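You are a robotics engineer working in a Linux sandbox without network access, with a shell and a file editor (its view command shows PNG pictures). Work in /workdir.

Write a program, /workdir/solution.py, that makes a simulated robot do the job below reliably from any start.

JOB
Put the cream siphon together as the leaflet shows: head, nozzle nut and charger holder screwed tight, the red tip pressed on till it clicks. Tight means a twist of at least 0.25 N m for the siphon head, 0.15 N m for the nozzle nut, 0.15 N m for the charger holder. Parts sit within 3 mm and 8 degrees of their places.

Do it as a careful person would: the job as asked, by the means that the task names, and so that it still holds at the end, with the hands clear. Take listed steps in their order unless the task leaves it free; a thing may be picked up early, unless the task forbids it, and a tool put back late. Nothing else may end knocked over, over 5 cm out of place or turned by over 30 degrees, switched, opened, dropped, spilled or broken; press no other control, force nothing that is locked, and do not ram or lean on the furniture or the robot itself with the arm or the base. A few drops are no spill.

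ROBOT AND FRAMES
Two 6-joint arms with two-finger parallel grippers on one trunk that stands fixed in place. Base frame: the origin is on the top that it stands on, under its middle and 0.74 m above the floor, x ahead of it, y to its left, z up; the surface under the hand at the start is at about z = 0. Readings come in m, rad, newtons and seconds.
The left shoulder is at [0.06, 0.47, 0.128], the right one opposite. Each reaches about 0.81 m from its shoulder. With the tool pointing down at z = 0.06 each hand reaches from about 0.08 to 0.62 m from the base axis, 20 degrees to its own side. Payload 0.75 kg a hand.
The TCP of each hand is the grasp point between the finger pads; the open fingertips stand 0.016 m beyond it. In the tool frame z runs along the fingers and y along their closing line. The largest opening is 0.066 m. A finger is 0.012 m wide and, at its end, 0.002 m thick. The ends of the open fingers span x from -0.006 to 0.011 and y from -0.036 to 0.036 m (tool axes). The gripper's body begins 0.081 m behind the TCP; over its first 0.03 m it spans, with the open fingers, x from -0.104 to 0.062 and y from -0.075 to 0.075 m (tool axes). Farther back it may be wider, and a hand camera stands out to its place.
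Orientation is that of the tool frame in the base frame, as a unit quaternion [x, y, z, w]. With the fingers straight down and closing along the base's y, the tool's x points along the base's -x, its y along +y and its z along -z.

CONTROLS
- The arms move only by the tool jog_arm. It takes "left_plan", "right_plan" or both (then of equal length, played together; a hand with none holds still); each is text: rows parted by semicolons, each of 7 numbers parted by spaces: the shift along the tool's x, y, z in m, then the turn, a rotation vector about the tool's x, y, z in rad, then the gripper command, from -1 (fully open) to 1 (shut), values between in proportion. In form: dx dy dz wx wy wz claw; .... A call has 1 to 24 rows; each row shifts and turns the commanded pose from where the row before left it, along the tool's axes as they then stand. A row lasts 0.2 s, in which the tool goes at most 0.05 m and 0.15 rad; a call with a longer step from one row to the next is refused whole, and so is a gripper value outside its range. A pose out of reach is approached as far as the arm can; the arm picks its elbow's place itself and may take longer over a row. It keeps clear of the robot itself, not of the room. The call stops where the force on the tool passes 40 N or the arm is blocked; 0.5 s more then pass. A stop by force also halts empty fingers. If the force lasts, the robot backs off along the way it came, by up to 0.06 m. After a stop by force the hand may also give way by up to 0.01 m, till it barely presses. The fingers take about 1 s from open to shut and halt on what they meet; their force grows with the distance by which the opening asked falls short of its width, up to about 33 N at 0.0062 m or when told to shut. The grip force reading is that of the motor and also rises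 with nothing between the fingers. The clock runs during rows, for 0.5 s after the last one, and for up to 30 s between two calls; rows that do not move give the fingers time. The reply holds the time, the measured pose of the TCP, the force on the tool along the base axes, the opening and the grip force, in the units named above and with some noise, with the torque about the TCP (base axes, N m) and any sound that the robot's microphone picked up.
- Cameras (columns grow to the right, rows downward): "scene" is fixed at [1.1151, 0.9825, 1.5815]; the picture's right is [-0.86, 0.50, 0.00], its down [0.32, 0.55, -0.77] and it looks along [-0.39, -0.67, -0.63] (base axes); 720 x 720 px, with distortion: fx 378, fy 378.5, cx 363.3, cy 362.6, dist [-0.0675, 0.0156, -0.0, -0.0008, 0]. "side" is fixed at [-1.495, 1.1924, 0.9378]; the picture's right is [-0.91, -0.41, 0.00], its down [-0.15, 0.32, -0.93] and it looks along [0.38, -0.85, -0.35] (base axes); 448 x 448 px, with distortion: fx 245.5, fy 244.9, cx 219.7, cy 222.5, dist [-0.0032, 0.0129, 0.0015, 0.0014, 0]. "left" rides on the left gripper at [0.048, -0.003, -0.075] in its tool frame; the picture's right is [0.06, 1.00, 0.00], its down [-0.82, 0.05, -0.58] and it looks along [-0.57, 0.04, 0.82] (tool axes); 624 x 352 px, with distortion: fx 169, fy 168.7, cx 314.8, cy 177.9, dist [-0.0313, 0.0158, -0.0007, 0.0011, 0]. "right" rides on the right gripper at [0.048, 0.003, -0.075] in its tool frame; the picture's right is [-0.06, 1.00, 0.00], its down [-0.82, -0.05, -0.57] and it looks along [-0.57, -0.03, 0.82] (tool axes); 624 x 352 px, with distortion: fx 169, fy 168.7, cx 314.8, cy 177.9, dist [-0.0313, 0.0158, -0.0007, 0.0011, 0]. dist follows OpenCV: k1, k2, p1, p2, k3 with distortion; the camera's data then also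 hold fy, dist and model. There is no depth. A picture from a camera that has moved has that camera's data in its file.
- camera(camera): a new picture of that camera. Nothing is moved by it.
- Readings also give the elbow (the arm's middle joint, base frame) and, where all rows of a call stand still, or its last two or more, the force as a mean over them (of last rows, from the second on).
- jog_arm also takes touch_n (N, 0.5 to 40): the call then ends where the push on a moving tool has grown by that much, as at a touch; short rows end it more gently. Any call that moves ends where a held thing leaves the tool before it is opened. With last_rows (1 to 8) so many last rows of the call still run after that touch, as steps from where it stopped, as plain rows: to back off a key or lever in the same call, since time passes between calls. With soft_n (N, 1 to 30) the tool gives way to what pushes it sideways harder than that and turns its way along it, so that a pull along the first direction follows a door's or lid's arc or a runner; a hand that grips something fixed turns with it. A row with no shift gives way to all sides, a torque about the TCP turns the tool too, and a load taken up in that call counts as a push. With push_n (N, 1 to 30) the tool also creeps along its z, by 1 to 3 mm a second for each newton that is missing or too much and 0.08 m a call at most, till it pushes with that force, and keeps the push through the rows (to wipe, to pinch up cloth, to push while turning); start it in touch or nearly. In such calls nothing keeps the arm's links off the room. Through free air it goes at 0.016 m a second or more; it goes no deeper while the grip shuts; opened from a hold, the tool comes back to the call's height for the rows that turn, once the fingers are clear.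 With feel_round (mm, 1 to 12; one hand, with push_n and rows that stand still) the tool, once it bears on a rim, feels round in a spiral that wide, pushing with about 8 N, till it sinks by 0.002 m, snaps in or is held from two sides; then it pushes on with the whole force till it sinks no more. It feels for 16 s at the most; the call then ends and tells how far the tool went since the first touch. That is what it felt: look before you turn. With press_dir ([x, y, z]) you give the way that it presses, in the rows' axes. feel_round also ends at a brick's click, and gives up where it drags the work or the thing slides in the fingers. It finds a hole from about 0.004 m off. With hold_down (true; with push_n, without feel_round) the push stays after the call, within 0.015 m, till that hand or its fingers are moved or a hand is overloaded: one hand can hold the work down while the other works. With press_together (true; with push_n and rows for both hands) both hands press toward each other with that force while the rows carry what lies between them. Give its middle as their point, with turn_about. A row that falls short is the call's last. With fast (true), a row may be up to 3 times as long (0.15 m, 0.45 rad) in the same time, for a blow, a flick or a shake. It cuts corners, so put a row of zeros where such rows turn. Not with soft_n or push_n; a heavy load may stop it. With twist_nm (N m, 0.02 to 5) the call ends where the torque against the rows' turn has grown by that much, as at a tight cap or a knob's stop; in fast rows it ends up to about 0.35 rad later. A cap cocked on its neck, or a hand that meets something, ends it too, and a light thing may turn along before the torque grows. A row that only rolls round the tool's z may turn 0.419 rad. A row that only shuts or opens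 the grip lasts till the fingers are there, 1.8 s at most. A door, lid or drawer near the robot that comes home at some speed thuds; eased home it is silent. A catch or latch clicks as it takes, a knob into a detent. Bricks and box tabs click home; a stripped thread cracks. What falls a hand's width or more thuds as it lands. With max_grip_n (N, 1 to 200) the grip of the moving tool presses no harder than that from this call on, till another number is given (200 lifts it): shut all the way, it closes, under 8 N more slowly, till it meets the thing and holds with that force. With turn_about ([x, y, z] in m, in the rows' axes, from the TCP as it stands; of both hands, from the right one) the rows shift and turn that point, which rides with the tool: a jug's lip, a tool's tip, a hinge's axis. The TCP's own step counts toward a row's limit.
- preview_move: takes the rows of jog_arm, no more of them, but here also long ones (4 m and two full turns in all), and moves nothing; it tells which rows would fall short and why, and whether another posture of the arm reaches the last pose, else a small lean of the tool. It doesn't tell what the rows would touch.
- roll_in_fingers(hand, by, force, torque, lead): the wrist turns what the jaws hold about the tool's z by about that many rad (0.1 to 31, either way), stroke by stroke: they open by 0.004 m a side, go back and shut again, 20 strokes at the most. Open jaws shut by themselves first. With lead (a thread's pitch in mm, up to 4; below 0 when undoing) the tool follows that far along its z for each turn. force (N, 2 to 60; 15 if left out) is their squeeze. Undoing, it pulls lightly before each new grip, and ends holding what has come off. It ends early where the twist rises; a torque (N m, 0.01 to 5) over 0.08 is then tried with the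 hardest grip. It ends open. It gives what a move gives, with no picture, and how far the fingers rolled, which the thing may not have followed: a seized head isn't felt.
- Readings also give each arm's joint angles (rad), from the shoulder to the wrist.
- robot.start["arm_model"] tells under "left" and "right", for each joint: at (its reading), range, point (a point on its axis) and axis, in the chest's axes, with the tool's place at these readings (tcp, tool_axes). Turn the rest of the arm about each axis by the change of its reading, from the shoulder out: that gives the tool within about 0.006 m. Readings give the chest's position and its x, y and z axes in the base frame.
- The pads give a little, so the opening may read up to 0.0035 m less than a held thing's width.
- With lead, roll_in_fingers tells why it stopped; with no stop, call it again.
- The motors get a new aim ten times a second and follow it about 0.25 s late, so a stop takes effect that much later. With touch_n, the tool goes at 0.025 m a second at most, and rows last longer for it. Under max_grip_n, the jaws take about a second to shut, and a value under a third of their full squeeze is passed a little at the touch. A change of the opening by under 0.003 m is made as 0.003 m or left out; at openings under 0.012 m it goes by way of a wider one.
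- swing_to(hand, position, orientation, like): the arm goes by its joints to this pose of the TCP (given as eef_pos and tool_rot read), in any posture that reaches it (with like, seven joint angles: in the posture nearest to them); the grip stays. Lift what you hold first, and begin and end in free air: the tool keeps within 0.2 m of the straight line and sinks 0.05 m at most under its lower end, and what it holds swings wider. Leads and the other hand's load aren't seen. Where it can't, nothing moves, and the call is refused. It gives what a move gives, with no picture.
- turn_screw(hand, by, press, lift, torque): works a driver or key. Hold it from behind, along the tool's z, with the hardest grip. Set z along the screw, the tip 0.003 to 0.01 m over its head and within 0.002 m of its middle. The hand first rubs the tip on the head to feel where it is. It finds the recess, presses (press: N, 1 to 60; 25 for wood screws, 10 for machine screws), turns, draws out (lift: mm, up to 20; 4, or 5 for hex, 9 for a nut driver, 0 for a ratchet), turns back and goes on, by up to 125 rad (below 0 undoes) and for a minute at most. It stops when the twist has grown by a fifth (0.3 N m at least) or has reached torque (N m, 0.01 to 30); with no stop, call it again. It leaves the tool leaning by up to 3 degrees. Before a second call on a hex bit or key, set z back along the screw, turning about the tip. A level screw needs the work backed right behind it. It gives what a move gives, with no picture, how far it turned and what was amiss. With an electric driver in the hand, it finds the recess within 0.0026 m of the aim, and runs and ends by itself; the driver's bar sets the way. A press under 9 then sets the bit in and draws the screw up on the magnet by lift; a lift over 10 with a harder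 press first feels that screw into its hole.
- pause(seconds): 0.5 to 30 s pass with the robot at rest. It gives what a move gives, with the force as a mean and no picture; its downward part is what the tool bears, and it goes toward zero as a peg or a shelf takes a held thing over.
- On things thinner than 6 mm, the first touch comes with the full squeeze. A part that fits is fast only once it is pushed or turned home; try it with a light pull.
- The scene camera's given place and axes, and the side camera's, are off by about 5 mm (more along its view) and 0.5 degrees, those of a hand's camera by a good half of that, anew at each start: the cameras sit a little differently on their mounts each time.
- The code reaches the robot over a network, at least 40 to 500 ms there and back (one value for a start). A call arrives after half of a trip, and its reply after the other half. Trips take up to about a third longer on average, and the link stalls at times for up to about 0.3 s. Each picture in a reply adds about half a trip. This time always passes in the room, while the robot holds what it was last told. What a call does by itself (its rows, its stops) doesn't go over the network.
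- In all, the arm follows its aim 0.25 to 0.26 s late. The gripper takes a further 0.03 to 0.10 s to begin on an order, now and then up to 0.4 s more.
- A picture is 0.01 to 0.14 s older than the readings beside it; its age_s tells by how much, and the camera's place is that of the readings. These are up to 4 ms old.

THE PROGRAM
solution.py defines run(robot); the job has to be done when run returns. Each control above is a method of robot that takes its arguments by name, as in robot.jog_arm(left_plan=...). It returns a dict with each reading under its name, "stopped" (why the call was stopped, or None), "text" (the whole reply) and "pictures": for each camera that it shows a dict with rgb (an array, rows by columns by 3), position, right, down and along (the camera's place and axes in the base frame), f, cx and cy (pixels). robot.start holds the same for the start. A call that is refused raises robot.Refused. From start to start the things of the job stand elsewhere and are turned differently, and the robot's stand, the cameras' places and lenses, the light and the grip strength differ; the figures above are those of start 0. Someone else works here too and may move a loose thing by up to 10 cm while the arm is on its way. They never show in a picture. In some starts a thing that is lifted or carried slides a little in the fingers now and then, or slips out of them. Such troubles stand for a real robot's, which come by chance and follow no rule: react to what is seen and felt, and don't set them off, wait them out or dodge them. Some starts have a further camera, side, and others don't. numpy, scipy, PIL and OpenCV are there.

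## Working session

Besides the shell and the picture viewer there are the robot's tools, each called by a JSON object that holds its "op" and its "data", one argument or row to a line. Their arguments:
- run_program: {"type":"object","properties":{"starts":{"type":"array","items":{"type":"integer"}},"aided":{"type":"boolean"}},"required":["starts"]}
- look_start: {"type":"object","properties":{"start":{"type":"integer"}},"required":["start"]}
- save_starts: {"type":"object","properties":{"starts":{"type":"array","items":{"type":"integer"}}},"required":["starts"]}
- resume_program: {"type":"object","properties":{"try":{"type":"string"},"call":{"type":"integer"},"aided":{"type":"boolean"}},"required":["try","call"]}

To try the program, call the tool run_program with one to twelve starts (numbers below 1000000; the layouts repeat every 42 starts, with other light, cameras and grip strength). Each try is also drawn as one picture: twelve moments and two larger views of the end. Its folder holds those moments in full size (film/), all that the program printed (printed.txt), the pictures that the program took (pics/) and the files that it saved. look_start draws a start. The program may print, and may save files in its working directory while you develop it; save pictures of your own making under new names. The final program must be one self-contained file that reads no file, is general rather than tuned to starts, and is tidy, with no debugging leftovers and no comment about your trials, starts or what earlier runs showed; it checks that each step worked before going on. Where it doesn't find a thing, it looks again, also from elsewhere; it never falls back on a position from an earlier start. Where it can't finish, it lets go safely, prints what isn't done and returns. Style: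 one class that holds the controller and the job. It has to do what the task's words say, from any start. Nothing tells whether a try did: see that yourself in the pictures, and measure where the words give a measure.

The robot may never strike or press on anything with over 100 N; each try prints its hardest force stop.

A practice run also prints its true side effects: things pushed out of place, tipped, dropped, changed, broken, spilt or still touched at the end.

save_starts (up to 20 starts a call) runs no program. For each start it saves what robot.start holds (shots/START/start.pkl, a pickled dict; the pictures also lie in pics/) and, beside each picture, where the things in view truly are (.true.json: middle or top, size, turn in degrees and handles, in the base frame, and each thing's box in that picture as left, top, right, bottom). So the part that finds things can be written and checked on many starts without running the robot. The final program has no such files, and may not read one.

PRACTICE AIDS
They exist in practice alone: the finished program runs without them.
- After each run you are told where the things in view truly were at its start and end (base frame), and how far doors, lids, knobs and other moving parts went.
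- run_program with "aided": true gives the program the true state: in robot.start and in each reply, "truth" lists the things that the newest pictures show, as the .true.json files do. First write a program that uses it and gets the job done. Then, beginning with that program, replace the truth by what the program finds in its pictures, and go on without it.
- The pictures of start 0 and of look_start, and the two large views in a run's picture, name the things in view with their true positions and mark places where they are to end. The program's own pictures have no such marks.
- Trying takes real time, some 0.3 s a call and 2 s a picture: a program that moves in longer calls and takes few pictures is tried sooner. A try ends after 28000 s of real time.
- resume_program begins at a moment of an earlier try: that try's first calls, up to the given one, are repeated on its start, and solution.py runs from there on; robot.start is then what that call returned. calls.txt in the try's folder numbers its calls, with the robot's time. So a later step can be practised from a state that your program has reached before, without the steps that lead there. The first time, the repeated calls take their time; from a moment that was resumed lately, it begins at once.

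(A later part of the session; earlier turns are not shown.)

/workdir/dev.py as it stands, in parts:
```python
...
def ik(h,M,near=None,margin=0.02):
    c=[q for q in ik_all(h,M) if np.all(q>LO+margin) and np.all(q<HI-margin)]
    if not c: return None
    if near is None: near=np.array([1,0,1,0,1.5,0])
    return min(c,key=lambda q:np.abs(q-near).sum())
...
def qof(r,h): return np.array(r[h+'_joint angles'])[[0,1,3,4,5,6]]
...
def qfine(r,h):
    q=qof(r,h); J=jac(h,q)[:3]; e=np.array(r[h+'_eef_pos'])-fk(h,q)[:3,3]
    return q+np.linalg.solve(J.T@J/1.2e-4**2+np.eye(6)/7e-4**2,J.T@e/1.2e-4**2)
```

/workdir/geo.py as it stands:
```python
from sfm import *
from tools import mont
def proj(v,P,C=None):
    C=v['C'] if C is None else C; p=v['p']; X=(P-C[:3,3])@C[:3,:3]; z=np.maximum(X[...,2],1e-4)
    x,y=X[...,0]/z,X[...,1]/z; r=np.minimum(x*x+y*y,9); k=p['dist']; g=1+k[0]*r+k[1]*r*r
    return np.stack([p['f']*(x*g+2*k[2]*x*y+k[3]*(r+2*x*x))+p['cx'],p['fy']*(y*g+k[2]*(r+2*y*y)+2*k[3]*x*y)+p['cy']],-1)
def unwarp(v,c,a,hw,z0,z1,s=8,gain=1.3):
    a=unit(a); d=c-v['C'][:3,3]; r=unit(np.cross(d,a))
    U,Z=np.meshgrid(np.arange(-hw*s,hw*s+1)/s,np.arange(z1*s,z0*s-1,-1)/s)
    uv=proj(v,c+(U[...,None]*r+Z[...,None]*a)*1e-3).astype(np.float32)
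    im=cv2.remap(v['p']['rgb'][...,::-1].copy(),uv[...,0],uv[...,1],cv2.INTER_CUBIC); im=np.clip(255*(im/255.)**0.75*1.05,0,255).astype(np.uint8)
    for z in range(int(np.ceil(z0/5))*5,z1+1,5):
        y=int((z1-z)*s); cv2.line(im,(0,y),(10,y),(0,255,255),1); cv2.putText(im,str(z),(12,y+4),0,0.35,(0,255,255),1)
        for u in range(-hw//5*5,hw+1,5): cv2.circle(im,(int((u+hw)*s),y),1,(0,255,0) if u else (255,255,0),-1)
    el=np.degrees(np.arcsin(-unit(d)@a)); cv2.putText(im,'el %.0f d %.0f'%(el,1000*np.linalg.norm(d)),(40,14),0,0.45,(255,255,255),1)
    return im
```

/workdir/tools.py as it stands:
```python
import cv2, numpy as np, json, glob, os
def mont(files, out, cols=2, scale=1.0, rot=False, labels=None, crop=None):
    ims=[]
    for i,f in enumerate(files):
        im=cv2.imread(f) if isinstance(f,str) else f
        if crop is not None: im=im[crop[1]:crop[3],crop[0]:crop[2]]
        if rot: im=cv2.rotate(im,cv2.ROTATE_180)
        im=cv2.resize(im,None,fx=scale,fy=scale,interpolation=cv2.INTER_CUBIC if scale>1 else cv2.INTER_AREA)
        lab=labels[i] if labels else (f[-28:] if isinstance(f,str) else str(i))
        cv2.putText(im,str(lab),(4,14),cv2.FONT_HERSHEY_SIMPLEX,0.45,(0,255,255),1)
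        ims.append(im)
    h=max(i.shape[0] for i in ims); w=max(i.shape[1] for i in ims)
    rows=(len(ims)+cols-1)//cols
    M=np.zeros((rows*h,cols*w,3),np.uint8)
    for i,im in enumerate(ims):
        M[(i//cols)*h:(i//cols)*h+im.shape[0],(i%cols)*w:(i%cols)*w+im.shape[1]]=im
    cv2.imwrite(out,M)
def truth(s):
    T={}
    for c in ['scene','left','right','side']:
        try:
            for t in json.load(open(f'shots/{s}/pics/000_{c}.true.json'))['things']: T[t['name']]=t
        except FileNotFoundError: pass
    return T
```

```bash
cd /workdir; cat > t6.py <<'EOF'
from dev import *
import sys
np.set_printoptions(precision=1,suppress=True,linewidth=170)
log=pickle.load(open(sys.argv[1]+'/log.pkl','rb')); h='right'; k=0
for i,(n,a,r,cmd) in enumerate(log):
    if n=='mark': k+=1; print('---'); j=0; continue
    if k==0: continue
    if k<3:
        q=qfine(r,h); qc=ik(h,cmd[h],q)
        if j==0: q0=qc; qs=q
        j+=1
        print('%4.0f'%((qc-q0)[0]*1000),(qc-q)*1000,'q',(qof(r,h)-qs)*1000,'dp',(cmd[h][:3,3]-r['right_eef_pos'])*1000)
EOF
python t6.py runs/006_start1 | head -75; python - <<'EOF'
import pickle
log=pickle.load(open('/workdir/runs/006_start1/log.pkl','rb'))
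print(log[20][2]['text'])
print(log[20][2]['right_joint angles'], log[20][2]['right_eef_pos'])
EOF
```

```text
---
   0 [ -1.7 -26.8  12.5   8.7  -8.6  -1.9] q [-0.8 -0.2 -0.7 -0.3 -0.6  0. ] dp [-1.3 -2.5  8.8]
  10 [  2.2 -25.9  11.9   7.1 -10.2   1.1] q [  6.2 -11.2  10.3  11.7  -8.6   7. ] dp [-2.7 -2.   8.6]
  20 [  0.5 -20.8   1.6  11.7   1.4  -0.9] q [ 17.2 -26.2  31.3  16.7 -29.6  19. ] dp [-2.8 -2.2  9.3]
  30 [ -0.2 -25.8  11.2  11.3  -9.   -0.9] q [ 29.2 -31.2  31.3  27.7 -29.6  29. ] dp [-2.5 -2.3  8.8]
  40 [ -1.3 -26.7  11.2  12.2  -8.   -3.9] q [ 40.2 -40.2  41.3  36.7 -40.6  42. ] dp [-2.2 -2.6  9.2]
  44 [ -0.1 -28.3  13.3   9.4  -9.2  -2.9] q [ 43.2 -42.2  43.3  43.7 -43.6  45. ] dp [-2.2 -2.9  9.2]
  48 [ -0.7 -28.8  12.5   8.1 -11.3  -0.9] q [ 47.2 -45.2  48.3  48.7 -45.6  47. ] dp [-1.6 -2.5  9.7]
  44 [ -4.8 -24.4   8.    6.   -6.8  -2.9] q [ 47.2 -47.2  48.3  46.7 -45.6  45. ] dp [ 0.8 -2.4  9. ]
  40 [ -5.4 -19.9   3.5   1.8  -1.6  -3.9] q [ 43.2 -47.2  48.3  46.7 -47.6  42. ] dp [ 1.9 -2.2  8.2]
  36 [ -6.7 -16.2  -0.3   5.1   0.8  -3.9] q [ 41.2 -47.2  48.3  39.7 -45.6  38. ] dp [ 1.9 -1.8  7.7]
  32 [ -8.7 -11.9  -3.9   6.5   5.   -4.9] q [ 40.2 -47.2  48.3  34.7 -45.6  35. ] dp [ 2.5 -1.7  6.8]
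  28 [-5.9 -7.9 -6.1  2.4  2.7 -2.9] q [ 33.2 -47.2  47.3  34.7 -38.6  29. ] dp [ 2.2 -0.6  5.5]
  24 [-9.7 -3.7 -3.2  9.5  1.5 -5.9] q [ 33.2 -47.2  40.3  23.7 -33.6  28. ] dp [ 2.5 -0.4  2.8]
  20 [-8.7 -0.1 -7.   5.1  5.8 -3.9] q [ 27.2 -47.2  40.3  23.7 -33.6  22. ] dp [ 3.  -0.4  2.2]
  16 [ -8.    4.1 -11.4   4.    9.4  -2.9] q [ 22.2 -47.2  40.3  20.7 -33.6  17. ] dp [3.  0.  1.6]
  12 [-9.4  8.  -8.2  7.2  4.7 -3.9] q [ 20.2 -47.2  33.3  13.7 -24.6  14. ] dp [ 3.   0.8 -1.1]
   8 [-7.5  9.  -6.1  4.8  0.9 -5.9] q [ 13.2 -44.2  26.3  11.7 -17.6  12. ] dp [ 2.8  1.4 -2.2]
   4 [-5.8  7.6 -3.6  1.  -0.  -4.9] q [  8.2 -38.2  20.3  11.7 -12.6   7. ] dp [ 2.7  1.  -2.4]
   0 [-7.  10.6 -4.5  4.   2.1 -4.9] q [  5.2 -37.2  17.3   4.7 -10.6   3. ] dp [ 2.6  1.  -3.6]
  -4 [-6.5 12.  -6.9  2.2  3.1 -3.9] q [  1.2 -35.2  15.3   2.7  -7.6  -2. ] dp [ 2.8  1.3 -3.5]
  -8 [-5.8  7.7  1.4  3.  -7.1 -0.9] q [ -3.8 -26.2   3.3  -2.3   6.4  -9. ] dp [ 2.4  1.6 -4. ]
  -4 [ -1.7   3.4   6.6   7.1 -11.7   3.1] q [ -3.8 -26.2   1.3  -2.3   6.4  -9. ] dp [-0.4  1.8 -3.5]
   0 [ 1.6 -1.1 11.   6.8 -8.   3.1] q [ -3.8 -26.2   1.3   1.7  -0.6  -5. ] dp [-2.1 -0.  -2.7]
   4 [  0.6  -4.8  14.7  10.8 -12.4   2.1] q [  1.2 -26.2   1.3   1.7  -0.6   0. ] dp [-2.4  0.  -2. ]
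   8 [  1.3  -9.1  15.7  10.1 -10.4   3.1] q [  5.2 -26.2   5.3   6.7  -5.6   3. ] dp [-2.8 -1.1 -0.3]
  12 [ -0.1 -13.   12.   10.9 -10.    0.1] q [ 10.2 -26.2  12.3   9.7 -10.6  10. ] dp [-2.3 -0.9  2.6]
  16 [ -1.6 -16.8   4.9  12.7  -3.4  -0.9] q [ 15.2 -26.2  24.3  11.7 -20.6  15. ] dp [-1.9 -1.6  6.5]
  20 [ -3.9 -20.6   8.8  17.   -7.6  -3.9] q [ 22.2 -26.2  24.3  11.7 -20.6  22. ] dp [-1.8 -1.7  7.1]
  24 [ -4.  -24.4   5.5  14.   -0.9  -5.9] q [ 26.2 -26.2  31.3  18.7 -31.6  28. ] dp [-1.3 -2.9  9.8]
  28 [ -0.7 -28.    9.6  11.1  -5.1  -4.9] q [ 27.2 -26.2  31.3  25.7 -31.6  31. ] dp [-2.2 -3.  10.2]
  32 [ -0.7 -31.7  14.1  10.1  -8.9  -0.9] q [ 31.2 -26.2  31.3  30.7 -31.6  31. ] dp [-2.1 -3.4 10.6]
  36 [  0.4 -29.7  15.7   8.1 -10.6   1.1] q [ 34.2 -33.2  33.3  36.7 -33.6  33. ] dp [-2.2 -3.2  9.2]
  40 [ -1.5 -25.7   9.7  12.1  -5.2   0.1] q [ 40.2 -40.2  43.3  36.7 -43.6  38. ] dp [-2.1 -2.8  9.1]
  44 [  0.8 -25.5   8.1  10.9  -5.2   0.1] q [ 41.2 -45.2  48.3  41.7 -47.6  42. ] dp [-2.8 -2.5  9.5]
  44 [  0.8 -25.5   8.1  10.9  -5.2   0.1] q [ 41.2 -45.2  48.3  41.7 -47.6  42. ] dp [-2.8 -2.5  9.5]
 -17 [-15.3  -6.    2.9   6.    0.3 -12.3] q [  -3.8 -682.2  764.3    2.7 -101.6   -7. ] dp [ 2.8 -1.6  0.8]
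 -17 [ -1.4  17.9  12.9   8.9 -12.4  -7.3] q [ -17.8 -527.2 1212.3   -0.3 -726.6  -12. ] dp [-1.5 -3.1 -8.1]
---
   0 [ -1.4  17.9  12.9   8.9 -12.4  -7.3] q [-0.1 -0.1 -0.1 -0.1 -0.   0. ] dp [-1.5 -3.1 -8.1]
  10 [ 1.4  7.6  8.7  9.8 -7.3 -5.3] q [  6.9  -0.1  13.9   8.9 -15.    8. ] dp [-2.2 -1.9 -4.1]
  20 [  0.3  -2.2  11.7  10.3 -10.5  -2.3] q [ 18.9  -0.1  20.9  18.9 -22.   15. ] dp [-2.  -1.7 -2.2]
  30 [  0.4 -11.9  11.3  14.8  -9.3  -6.3] q [ 27.9  -0.1  31.9  23.9 -33.   29. ] dp [-2.5 -1.1  0.6]
  40 [  2.1 -14.5  11.9  12.2  -9.7  -3.3] q [ 36.9  -7.1  40.9  36.9 -43.   36. ] dp [-2.6 -1.1  1. ]
  44 [ 0.6 -9.1  5.4  9.   2.8 -3.3] q [ 41.9 -18.1  50.9  43.9 -59.   40. ] dp [-1.8 -1.7  1.3]
  48 [  1.2 -12.4  10.3  11.7  -1.1  -0.3] q [ 44.9 -18.1  50.9  44.9 -59.   41. ] dp [-2.4 -2.5  0.9]
  44 [-2.8 -8.4  6.3  7.7  2.9 -3.3] q [ 44.9 -18.1  50.9  44.9 -59.   40. ] dp [-0.7 -2.2  0.8]
  40 [-5.5 -3.9  1.9  4.9 -0.5 -5.3] q [ 43.9 -18.1  50.9  43.9 -52.   38. ] dp [ 0.7 -0.3  0.6]
  36 [-2.4 -0.1 -2.6  0.9  3.8 -5.3] q [ 36.9 -19.1  50.9  43.9 -52.   34. ] dp [0.5 0.1 0.8]
  32 [-6.   4.6 -6.2  8.2  3.7 -6.3] q [ 36.9 -19.1  50.9  32.9 -48.   31. ] dp [0.4 1.3 0.4]
  28 [-3.7  9.  -8.2  5.8  0.4 -5.3] q [ 29.9 -19.1  48.9  30.9 -41.   26. ] dp [ 0.4  2.5 -0.3]
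  24 [-3.2 13.  -8.5  2.   1.9 -5.3] q [ 25.9 -19.1  45.9  30.9 -38.   22. ] dp [ 0.8  1.9 -1.3]
  20 [ -5.   16.6 -12.3   6.1   6.3  -7.3] q [ 23.9 -19.1  45.9  22.9 -38.   20. ] dp [ 0.6  2.2 -1.3]
  16 [ -6.7  15.6 -12.3   8.7   6.2 -15.3] q [ 20.9 -14.1  41.9  15.9 -34.   24. ] dp [ 0.8  2.2 -1. ]
  12 [ -8.2  18.5 -14.1   5.1   8.2 -17.3] q [ 18.9 -12.1  38.9  15.9 -33.   22. ] dp [ 1.7  2.3 -1.6]
   8 [ -7.2  18.4 -11.1   8.1   3.9 -11.3] q [ 13.9  -9.1  31.9   8.9 -24.   12. ] dp [ 1.   2.1 -2.1]
   4 [ -4.4  21.  -14.7   3.9   7.8  -8.3] q [  6.9  -7.1  31.9   8.9 -24.    5. ] dp [ 0.9  2.4 -2. ]
   0 [ -8.3  18.6 -11.8   7.    6.4 -12.3] q [  6.9  -0.1  24.9   1.9 -19.    5. ] dp [ 1.4  1.8 -2.2]
  -4 [ -8.2  18.3 -12.3  10.    5.8 -16.3] q [  2.9   2.9  20.9  -5.1 -14.    5. ] dp [ 1.   2.1 -1.8]
  -8 [ -6.9  21.1 -16.2   6.3   9.4 -15.3] q [ -2.1   4.9  20.9  -5.1 -14.    0. ] dp [ 1.2  2.7 -1.7]
  -4 [ -5.4  17.4 -10.6   9.9   5.6 -16.3] q [ -0.1   4.9  19.9  -5.1 -14.    5. ] dp [ 0.2  1.7 -2.1]
   0 [-1.7 13.6 -6.3  5.7  1.7 -7.3] q [ -0.1   4.9  19.9   2.9 -14.    0. ] dp [-0.2  1.2 -2.2]
   4 [-2.4  9.1 -2.4  9.9 -2.1 -6.3] q [  4.9   4.9  19.9   2.9 -14.    3. ] dp [-0.8  0.8 -1.8]
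   8 [-2.2  5.1  1.2 14.  -6.3 -2.3] q [  8.9   4.9  19.9   2.9 -14.    3. ] dp [-1.5  0.8 -1.6]
  12 [ 0.3  1.1  4.9  8.7 -2.5 -3.3] q [  9.9   4.9  19.9  11.9 -22.    8. ] dp [-1.6 -1.1 -1.5]
  16 [-1.5 -3.4  7.2 12.9 -6.7 -6.3] q [ 15.9   4.9  20.9  11.9 -22.   15. ] dp [-1.7 -0.8 -0.7]
  20 [-1.8 -7.3  7.  10.3 -3.6 -4.3] q [ 20.9   4.9  26.9  18.9 -28.   17. ] dp [-1.4 -1.2  0.4]
  24 [-1.5 -7.5  6.   8.8 -2.1 -5.3] q [ 23.9   1.9  31.9  23.9 -34.   22. ] dp [-1.1 -1.1  0.6]
  28 [ -3.9 -11.8   9.3  13.2  -4.3  -8.3] q [ 30.9   1.9  31.9  23.9 -36.   29. ] dp [-1.3 -1.5  1. ]
  32 [-0.4 -9.   6.5 10.9 -4.1 -2.3] q [ 30.9  -5.1  38.9  29.9 -40.   27. ] dp [-1.7 -0.8  0.9]
  36 [ -3.1  -9.4   6.2  15.1  -1.6 -16.3] q [ 37.9  -9.1  41.9  29.9 -47.   45. ] dp [-1.7 -1.   1.2]
  40 [  1.2 -13.2   9.2  12.2  -5.1 -12.3] q [ 37.9  -9.1  43.9  36.9 -47.   45. ] dp [-2.4 -1.2  1.4]
  44 [-1.  -9.5  4.4 13.2  5.6 -8.3] q [ 43.9 -16.1  52.9  39.9 -62.   45. ] dp [-2.1 -1.7  1.5]
  44 [-1.2 -9.5  4.4 13.   5.5 -8.3] q [ 43.9 -16.1  52.9  39.9 -62.   45. ] dp [-2.  -1.7  1.5]
   0 [ 0.6 14.   4.9  4.  -3.1 -1.3] q [  -2.1   74.9   52.9    4.9 -125.    -6. ] dp [-1.2 -2.5 -4.9]
time: 21.7
left_eef_pos: [0.2949, 0.1973, 0.2743]
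left_tool_rot: [0.0, 1.0, 0.004, -0.003]
left_ft_force: [1.0, -0.5, 0.2]
left_moment: [0.05, 0.09, -0.03]
left_grip_width: 0.066
left_grip_force: 0.0
left_joint angles: [0.86, 0.021, 0.0, 1.393, -0.002, 1.738, 0.859]
left_elbow: [0.103, 0.42, 0.4271]
right_eef_pos: [0.1111, -0.0107, 0.2261]
right_tool_rot: [-0.657, 0.753, 0.028, -0.009]
right_ft_force: [-1.3, -9.6, -5.1]
right_moment: [0.21, 0.01, 0.0]
right_grip_width: 0.0
right_grip_force: 24.1
right_joint angles: [1.436, 0.354, 0.0, 1.093, 0.054, 1.672, 0.007]
right_elbow: [0.081, -0.3108, 0.389]
right joints allow a turn about the tool's z of: [2.967, -2.967]
chest position: [-0.0, 0.0, 0.1279]
chest axes: [[1.0, 0.0, 0.0], [0.0, 1.0, 0.0], [0.0, 0.0, 1.0]]
[1.436, 0.354, 0.0, 1.093, 0.054, 1.672, 0.007] [0.1111, -0.0107, 0.2261]
```

```bash
cd /workdir; df -h . | tail -1; cat > t7.py <<'EOF'
from geo import *
V,x=pickle.load(open('cal0.pkl','rb'))
print(len(V),x.shape); print(np.round(x.reshape(-1,6)*1000,1))
ims=[]
P=np.array([-0.1,0,0.1])
c=[]
for i,v in enumerate(V):
    uv=proj(v,P); X=(P-v['C'][:3,3])@v['C'][:3,:3]
    if X[2]>0.1 and 100<uv[0]<520 and 20<uv[1]<330: c.append(i)
print(c)
for i in c[:6]:
    v=V[i]; im=cv2.resize(np.clip(255*(v['p']['rgb'][...,::-1]/255.)**0.6,0,255).astype(np.uint8),None,fx=1.5,fy=1.5)
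    for z,r in [(0,0.075),(0.04,0.075),(0.1,0.04),(0.2,0.04),(0.3,0.04)]:
        a=np.linspace(0,6.28,30); Q=np.c_[-0.1+r*np.cos(a),r*np.sin(a),0*a+z]
        for u in proj(v,Q): cv2.circle(im,tuple((u*1.5).astype(int)),1,(0,255,0),-1)
    ims.append(im)
mont(ims,'v/a.png',cols=2,rot=True)
EOF
python t7.py
```

```text
/dev/vda        252G  1.9G   80G   3% /
80 (24,)
[[ -4.1   0.1  -1.2   8.4  20.4  15.3]
 [  1.2   1.8   5.2  -2.7   1.5  -0.3]
 [ 19.8   6.8  -3.  -50.9   6.  -52. ]
 [  1.    3.    1.4   0.4   1.3  -1.2]]
[7, 27, 40, 56, 58, 60, 65, 68]
```

View /workdir/v/a.png

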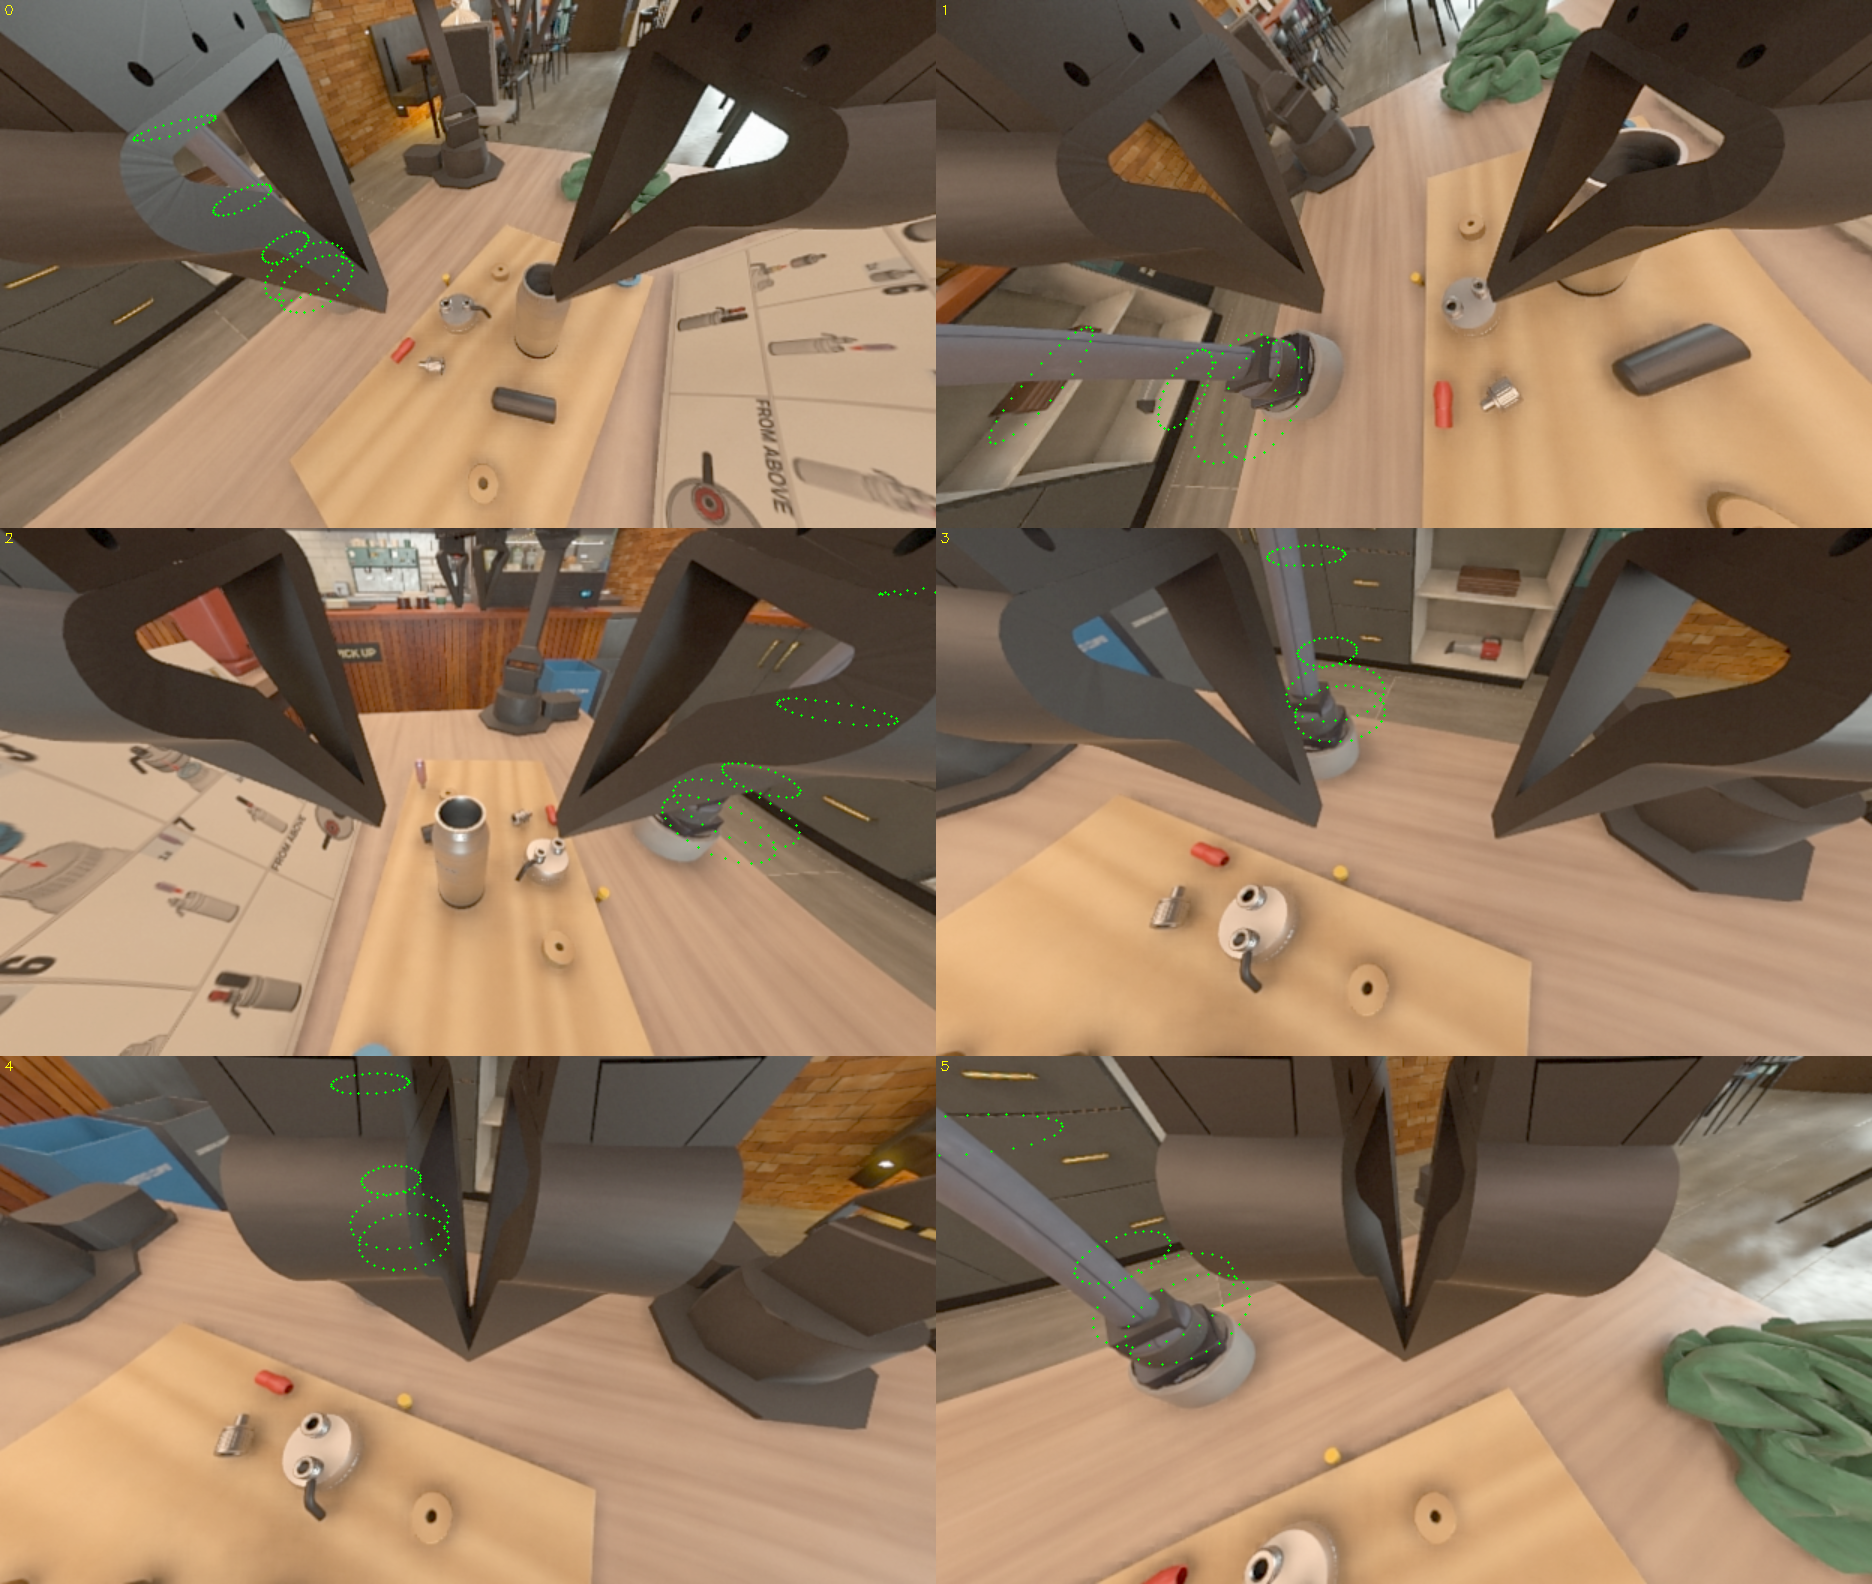

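```bash
cd /workdir; cat > t7.py <<'EOF'
from geo import *
V,x=pickle.load(open('cal0.pkl','rb'))
ims=[]
for i in [27,56,60,65]:
    v=V[i]; im=cv2.resize(np.clip(255*(v['p']['rgb'][...,::-1]/255.)**0.6,0,255).astype(np.uint8),None,fx=1.5,fy=1.5)
    for z,r in [(0,0.055),(0.035,0.055),(0.1,0.03),(0.2,0.022),(0.3,0.022)]:
        a=np.linspace(0,6.28,30); Q=np.c_[-0.0+r*np.cos(a),r*np.sin(a),0*a+z]
        for u in proj(v,Q): cv2.circle(im,tuple((u*1.5).astype(int)),1,(0,255,0),-1)
    ims.append(im)
for i in [56,58]:
    v=V[i]; im=cv2.resize(np.clip(255*(v['p']['rgb'][...,::-1]/255.)**0.6,0,255).astype(np.uint8),None,fx=1.5,fy=1.5)
    o=x[12:]; C=T(ex(o[9:12]),o[6:9])@MOUNT['right']
    for z,x0,x1,t in [(16,-2.5,9,2),(0,-3,11,6),(-27,-6,20,13),(-55,-9,30,25),(-81,-9,30,25)]:
        for s in (1,-1):
            c=np.array([[x0,0,z],[x1,0,z],[x1,t,z],[x0,t,z],[x0,0,z]])*1e-3; c[:,1]=s*(c[:,1]+v['w']/2)
            Q=np.concatenate([np.linspace(a,b,12) for a,b in zip(c,c[1:])])
            for u in proj(v,Q,C): cv2.circle(im,tuple((u*1.5).astype(int)),1,(0,255,0),-1)
    ims.append(im)
mont(ims,'v/a.png',cols=2,rot=True)
EOF
python t7.py
```

```text
(no output)
```

View /workdir/v/a.png

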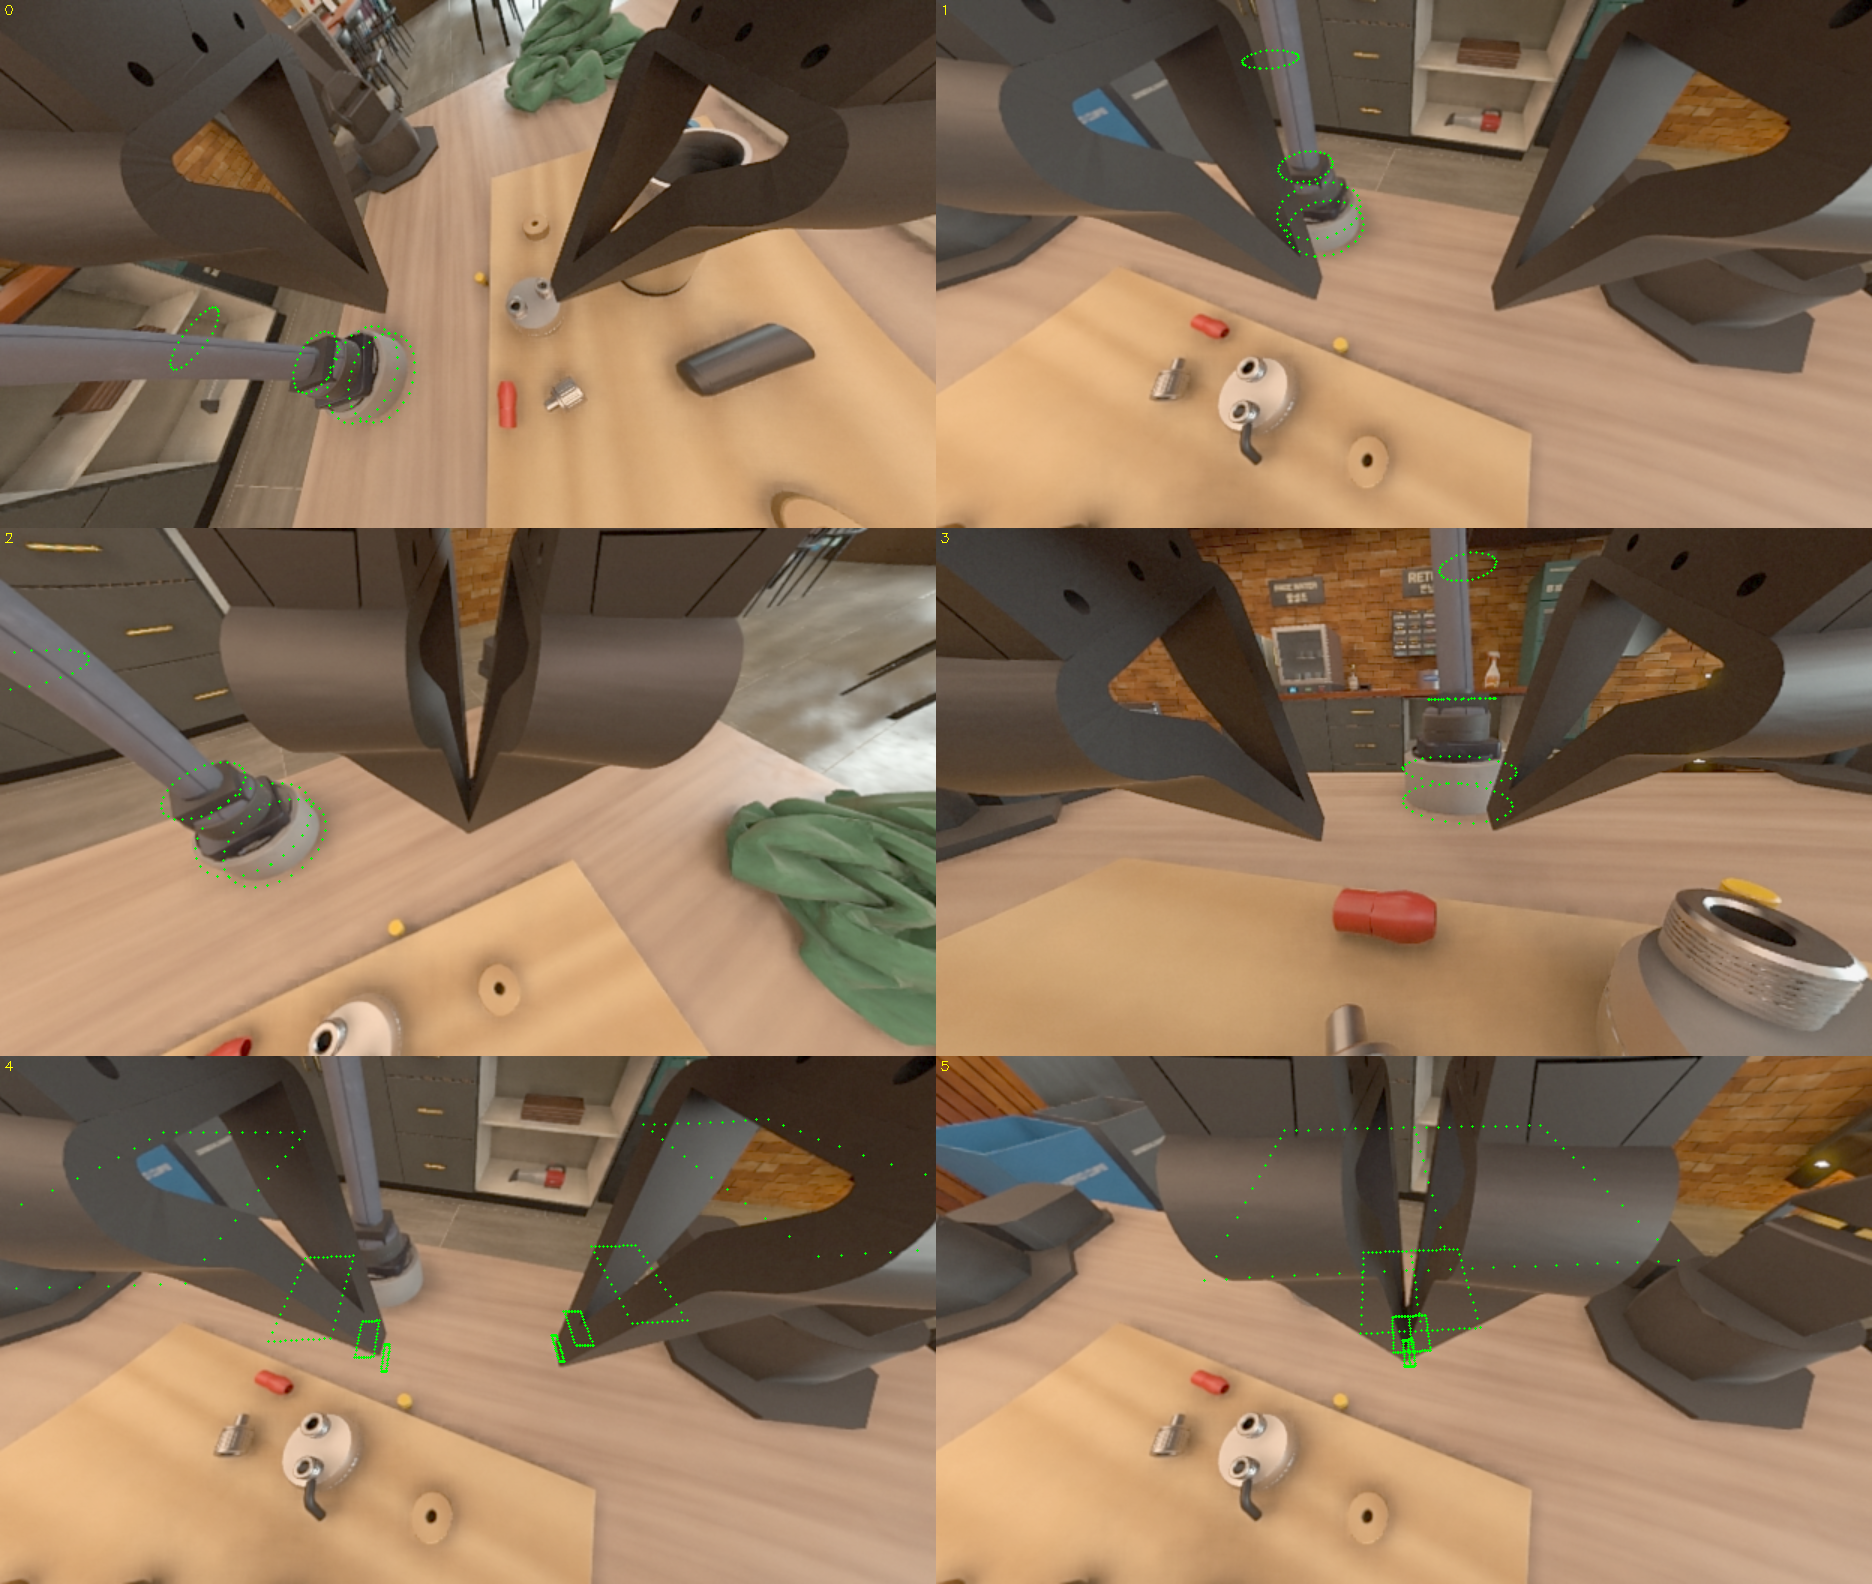

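```bash
cd /workdir; cat > t7.py <<'EOF'
from geo import *
V,x=pickle.load(open('cal0.pkl','rb'))
ims=[]
for h,op in [('left',1),('right',1),('right',0)]:
    U=[v for v in V if v['h']==h and (v['w']>0.06 if op else v['w']<0.005)]
    A=np.percentile(np.array([v['p']['rgb'] for v in U]),70,axis=0)
    im=cv2.resize(np.clip(255*(A[90:,:,::-1]/200.)**0.7,0,255).astype(np.uint8),None,fx=2.5,fy=2.5,interpolation=cv2.INTER_CUBIC)
    o=x[12:] if h=='right' else x[:12]; C=T(ex(o[9:12]),o[6:9])@MOUNT[h]; v=U[0]; print(h,len(U),v['w'])
    for z,x0,x1,t in [(16,-2.5,9,2),(-55,-9,30,25)]:
        for s in (1,-1):
            c=np.array([[x0,0,z],[x1,0,z],[x1,t,z],[x0,t,z],[x0,0,z]])*1e-3; c[:,1]=s*(c[:,1]+v['w']/2)
            Q=np.concatenate([np.linspace(a,b,12) for a,b in zip(c,c[1:])])
            for u in proj(v,Q,C): cv2.circle(im,tuple(((u+0.5-[0,90])*2.5).astype(int)),1,(0,255,0),-1)
    ims.append(im)
mont(ims,'v/a.png',cols=1)
EOF
python t7.py; python - <<'EOF'
import pickle,numpy as np
s=pickle.load(open('/workdir/shots/0/start.pkl','rb'))
print(s['arm_model']['left']); print(s['arm_model']['right'])
EOF
```

```text
left 15 0.0661
right 62 0.0661
right 1 0.0
{'at': [1.04667, 0.29863, 0.0, 0.8957, -0.00052, 1.95948, 1.0465], 'range': [[-3.05433, 3.05433], [-1.81514, 1.22173], [0.0, 0.0], [0.03491, 3.10669], [-3.05433, 3.05433], [-1.8326, 2.19911], [-3.05433, 3.05433]], 'point': [[0.06, 0.47, -0.048], [0.06, 0.47, 0.0], [0.06, 0.47, 0.0], [0.1327, 0.3443, 0.2692], [0.2258, 0.1833, 0.3428], [0.2723, 0.1028, 0.3795], [0.2717, 0.1039, 0.2748]], 'axis': [[0.0, 0.0, -1.0], [0.8657, 0.5005, 0.0], [0.0, 0.0, 0.0], [0.8657, 0.5005, 0.0], [-0.4654, 0.8051, -0.3676], [0.8656, 0.5007, 0.0005], [0.0057, -0.0109, 0.9999]], 'slides': [False, False, False, False, False, False, False],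 'tcp': [0.2712, 0.1049, 0.1798], 'tool_axes': [[-1.0, -0.0008, 0.0049], [-0.0008, 0.9999, 0.0109], [-0.0049, 0.0109, -0.9999]]}
{'at': [0.87947, 0.17191, 0.0, 1.20166, 0.00314, 1.78303, 0.87825], 'range': [[-3.05433, 3.05433], [-1.81514, 1.22173], [0.0, 0.0], [0.03491, 3.10669], [-3.05433, 3.05433], [-1.8326, 2.19911], [-3.05433, 3.05433]], 'point': [[0.06, -0.47, -0.048], [0.06, -0.47, 0.0], [0.06, -0.47, 0.0], [0.1301, -0.3853, 0.2854], [0.2552, -0.2342, 0.3246], [0.3177, -0.1586, 0.3442], [0.3164, -0.1596, 0.2395]], 'axis': [[0.0, 0.0, 1.0], [-0.7704, 0.6376, 0.0], [0.0, 0.0, 0.0], [-0.7704, 0.6376, 0.0], [0.6252, 0.7555, 0.1959], [-0.7708, 0.6371, 0.0031], [-0.012, -0.0097, -0.9999]], 'slides': [False, False, False, False, False, False, False], 'tcp': [0.3154, -0.1606, 0.1445], 'tool_axes': [[-0.9999, -0.0009, 0.0112], [-0.001, 1.0, -0.0097], [-0.0112, -0.0097, -0.9999]]}
```

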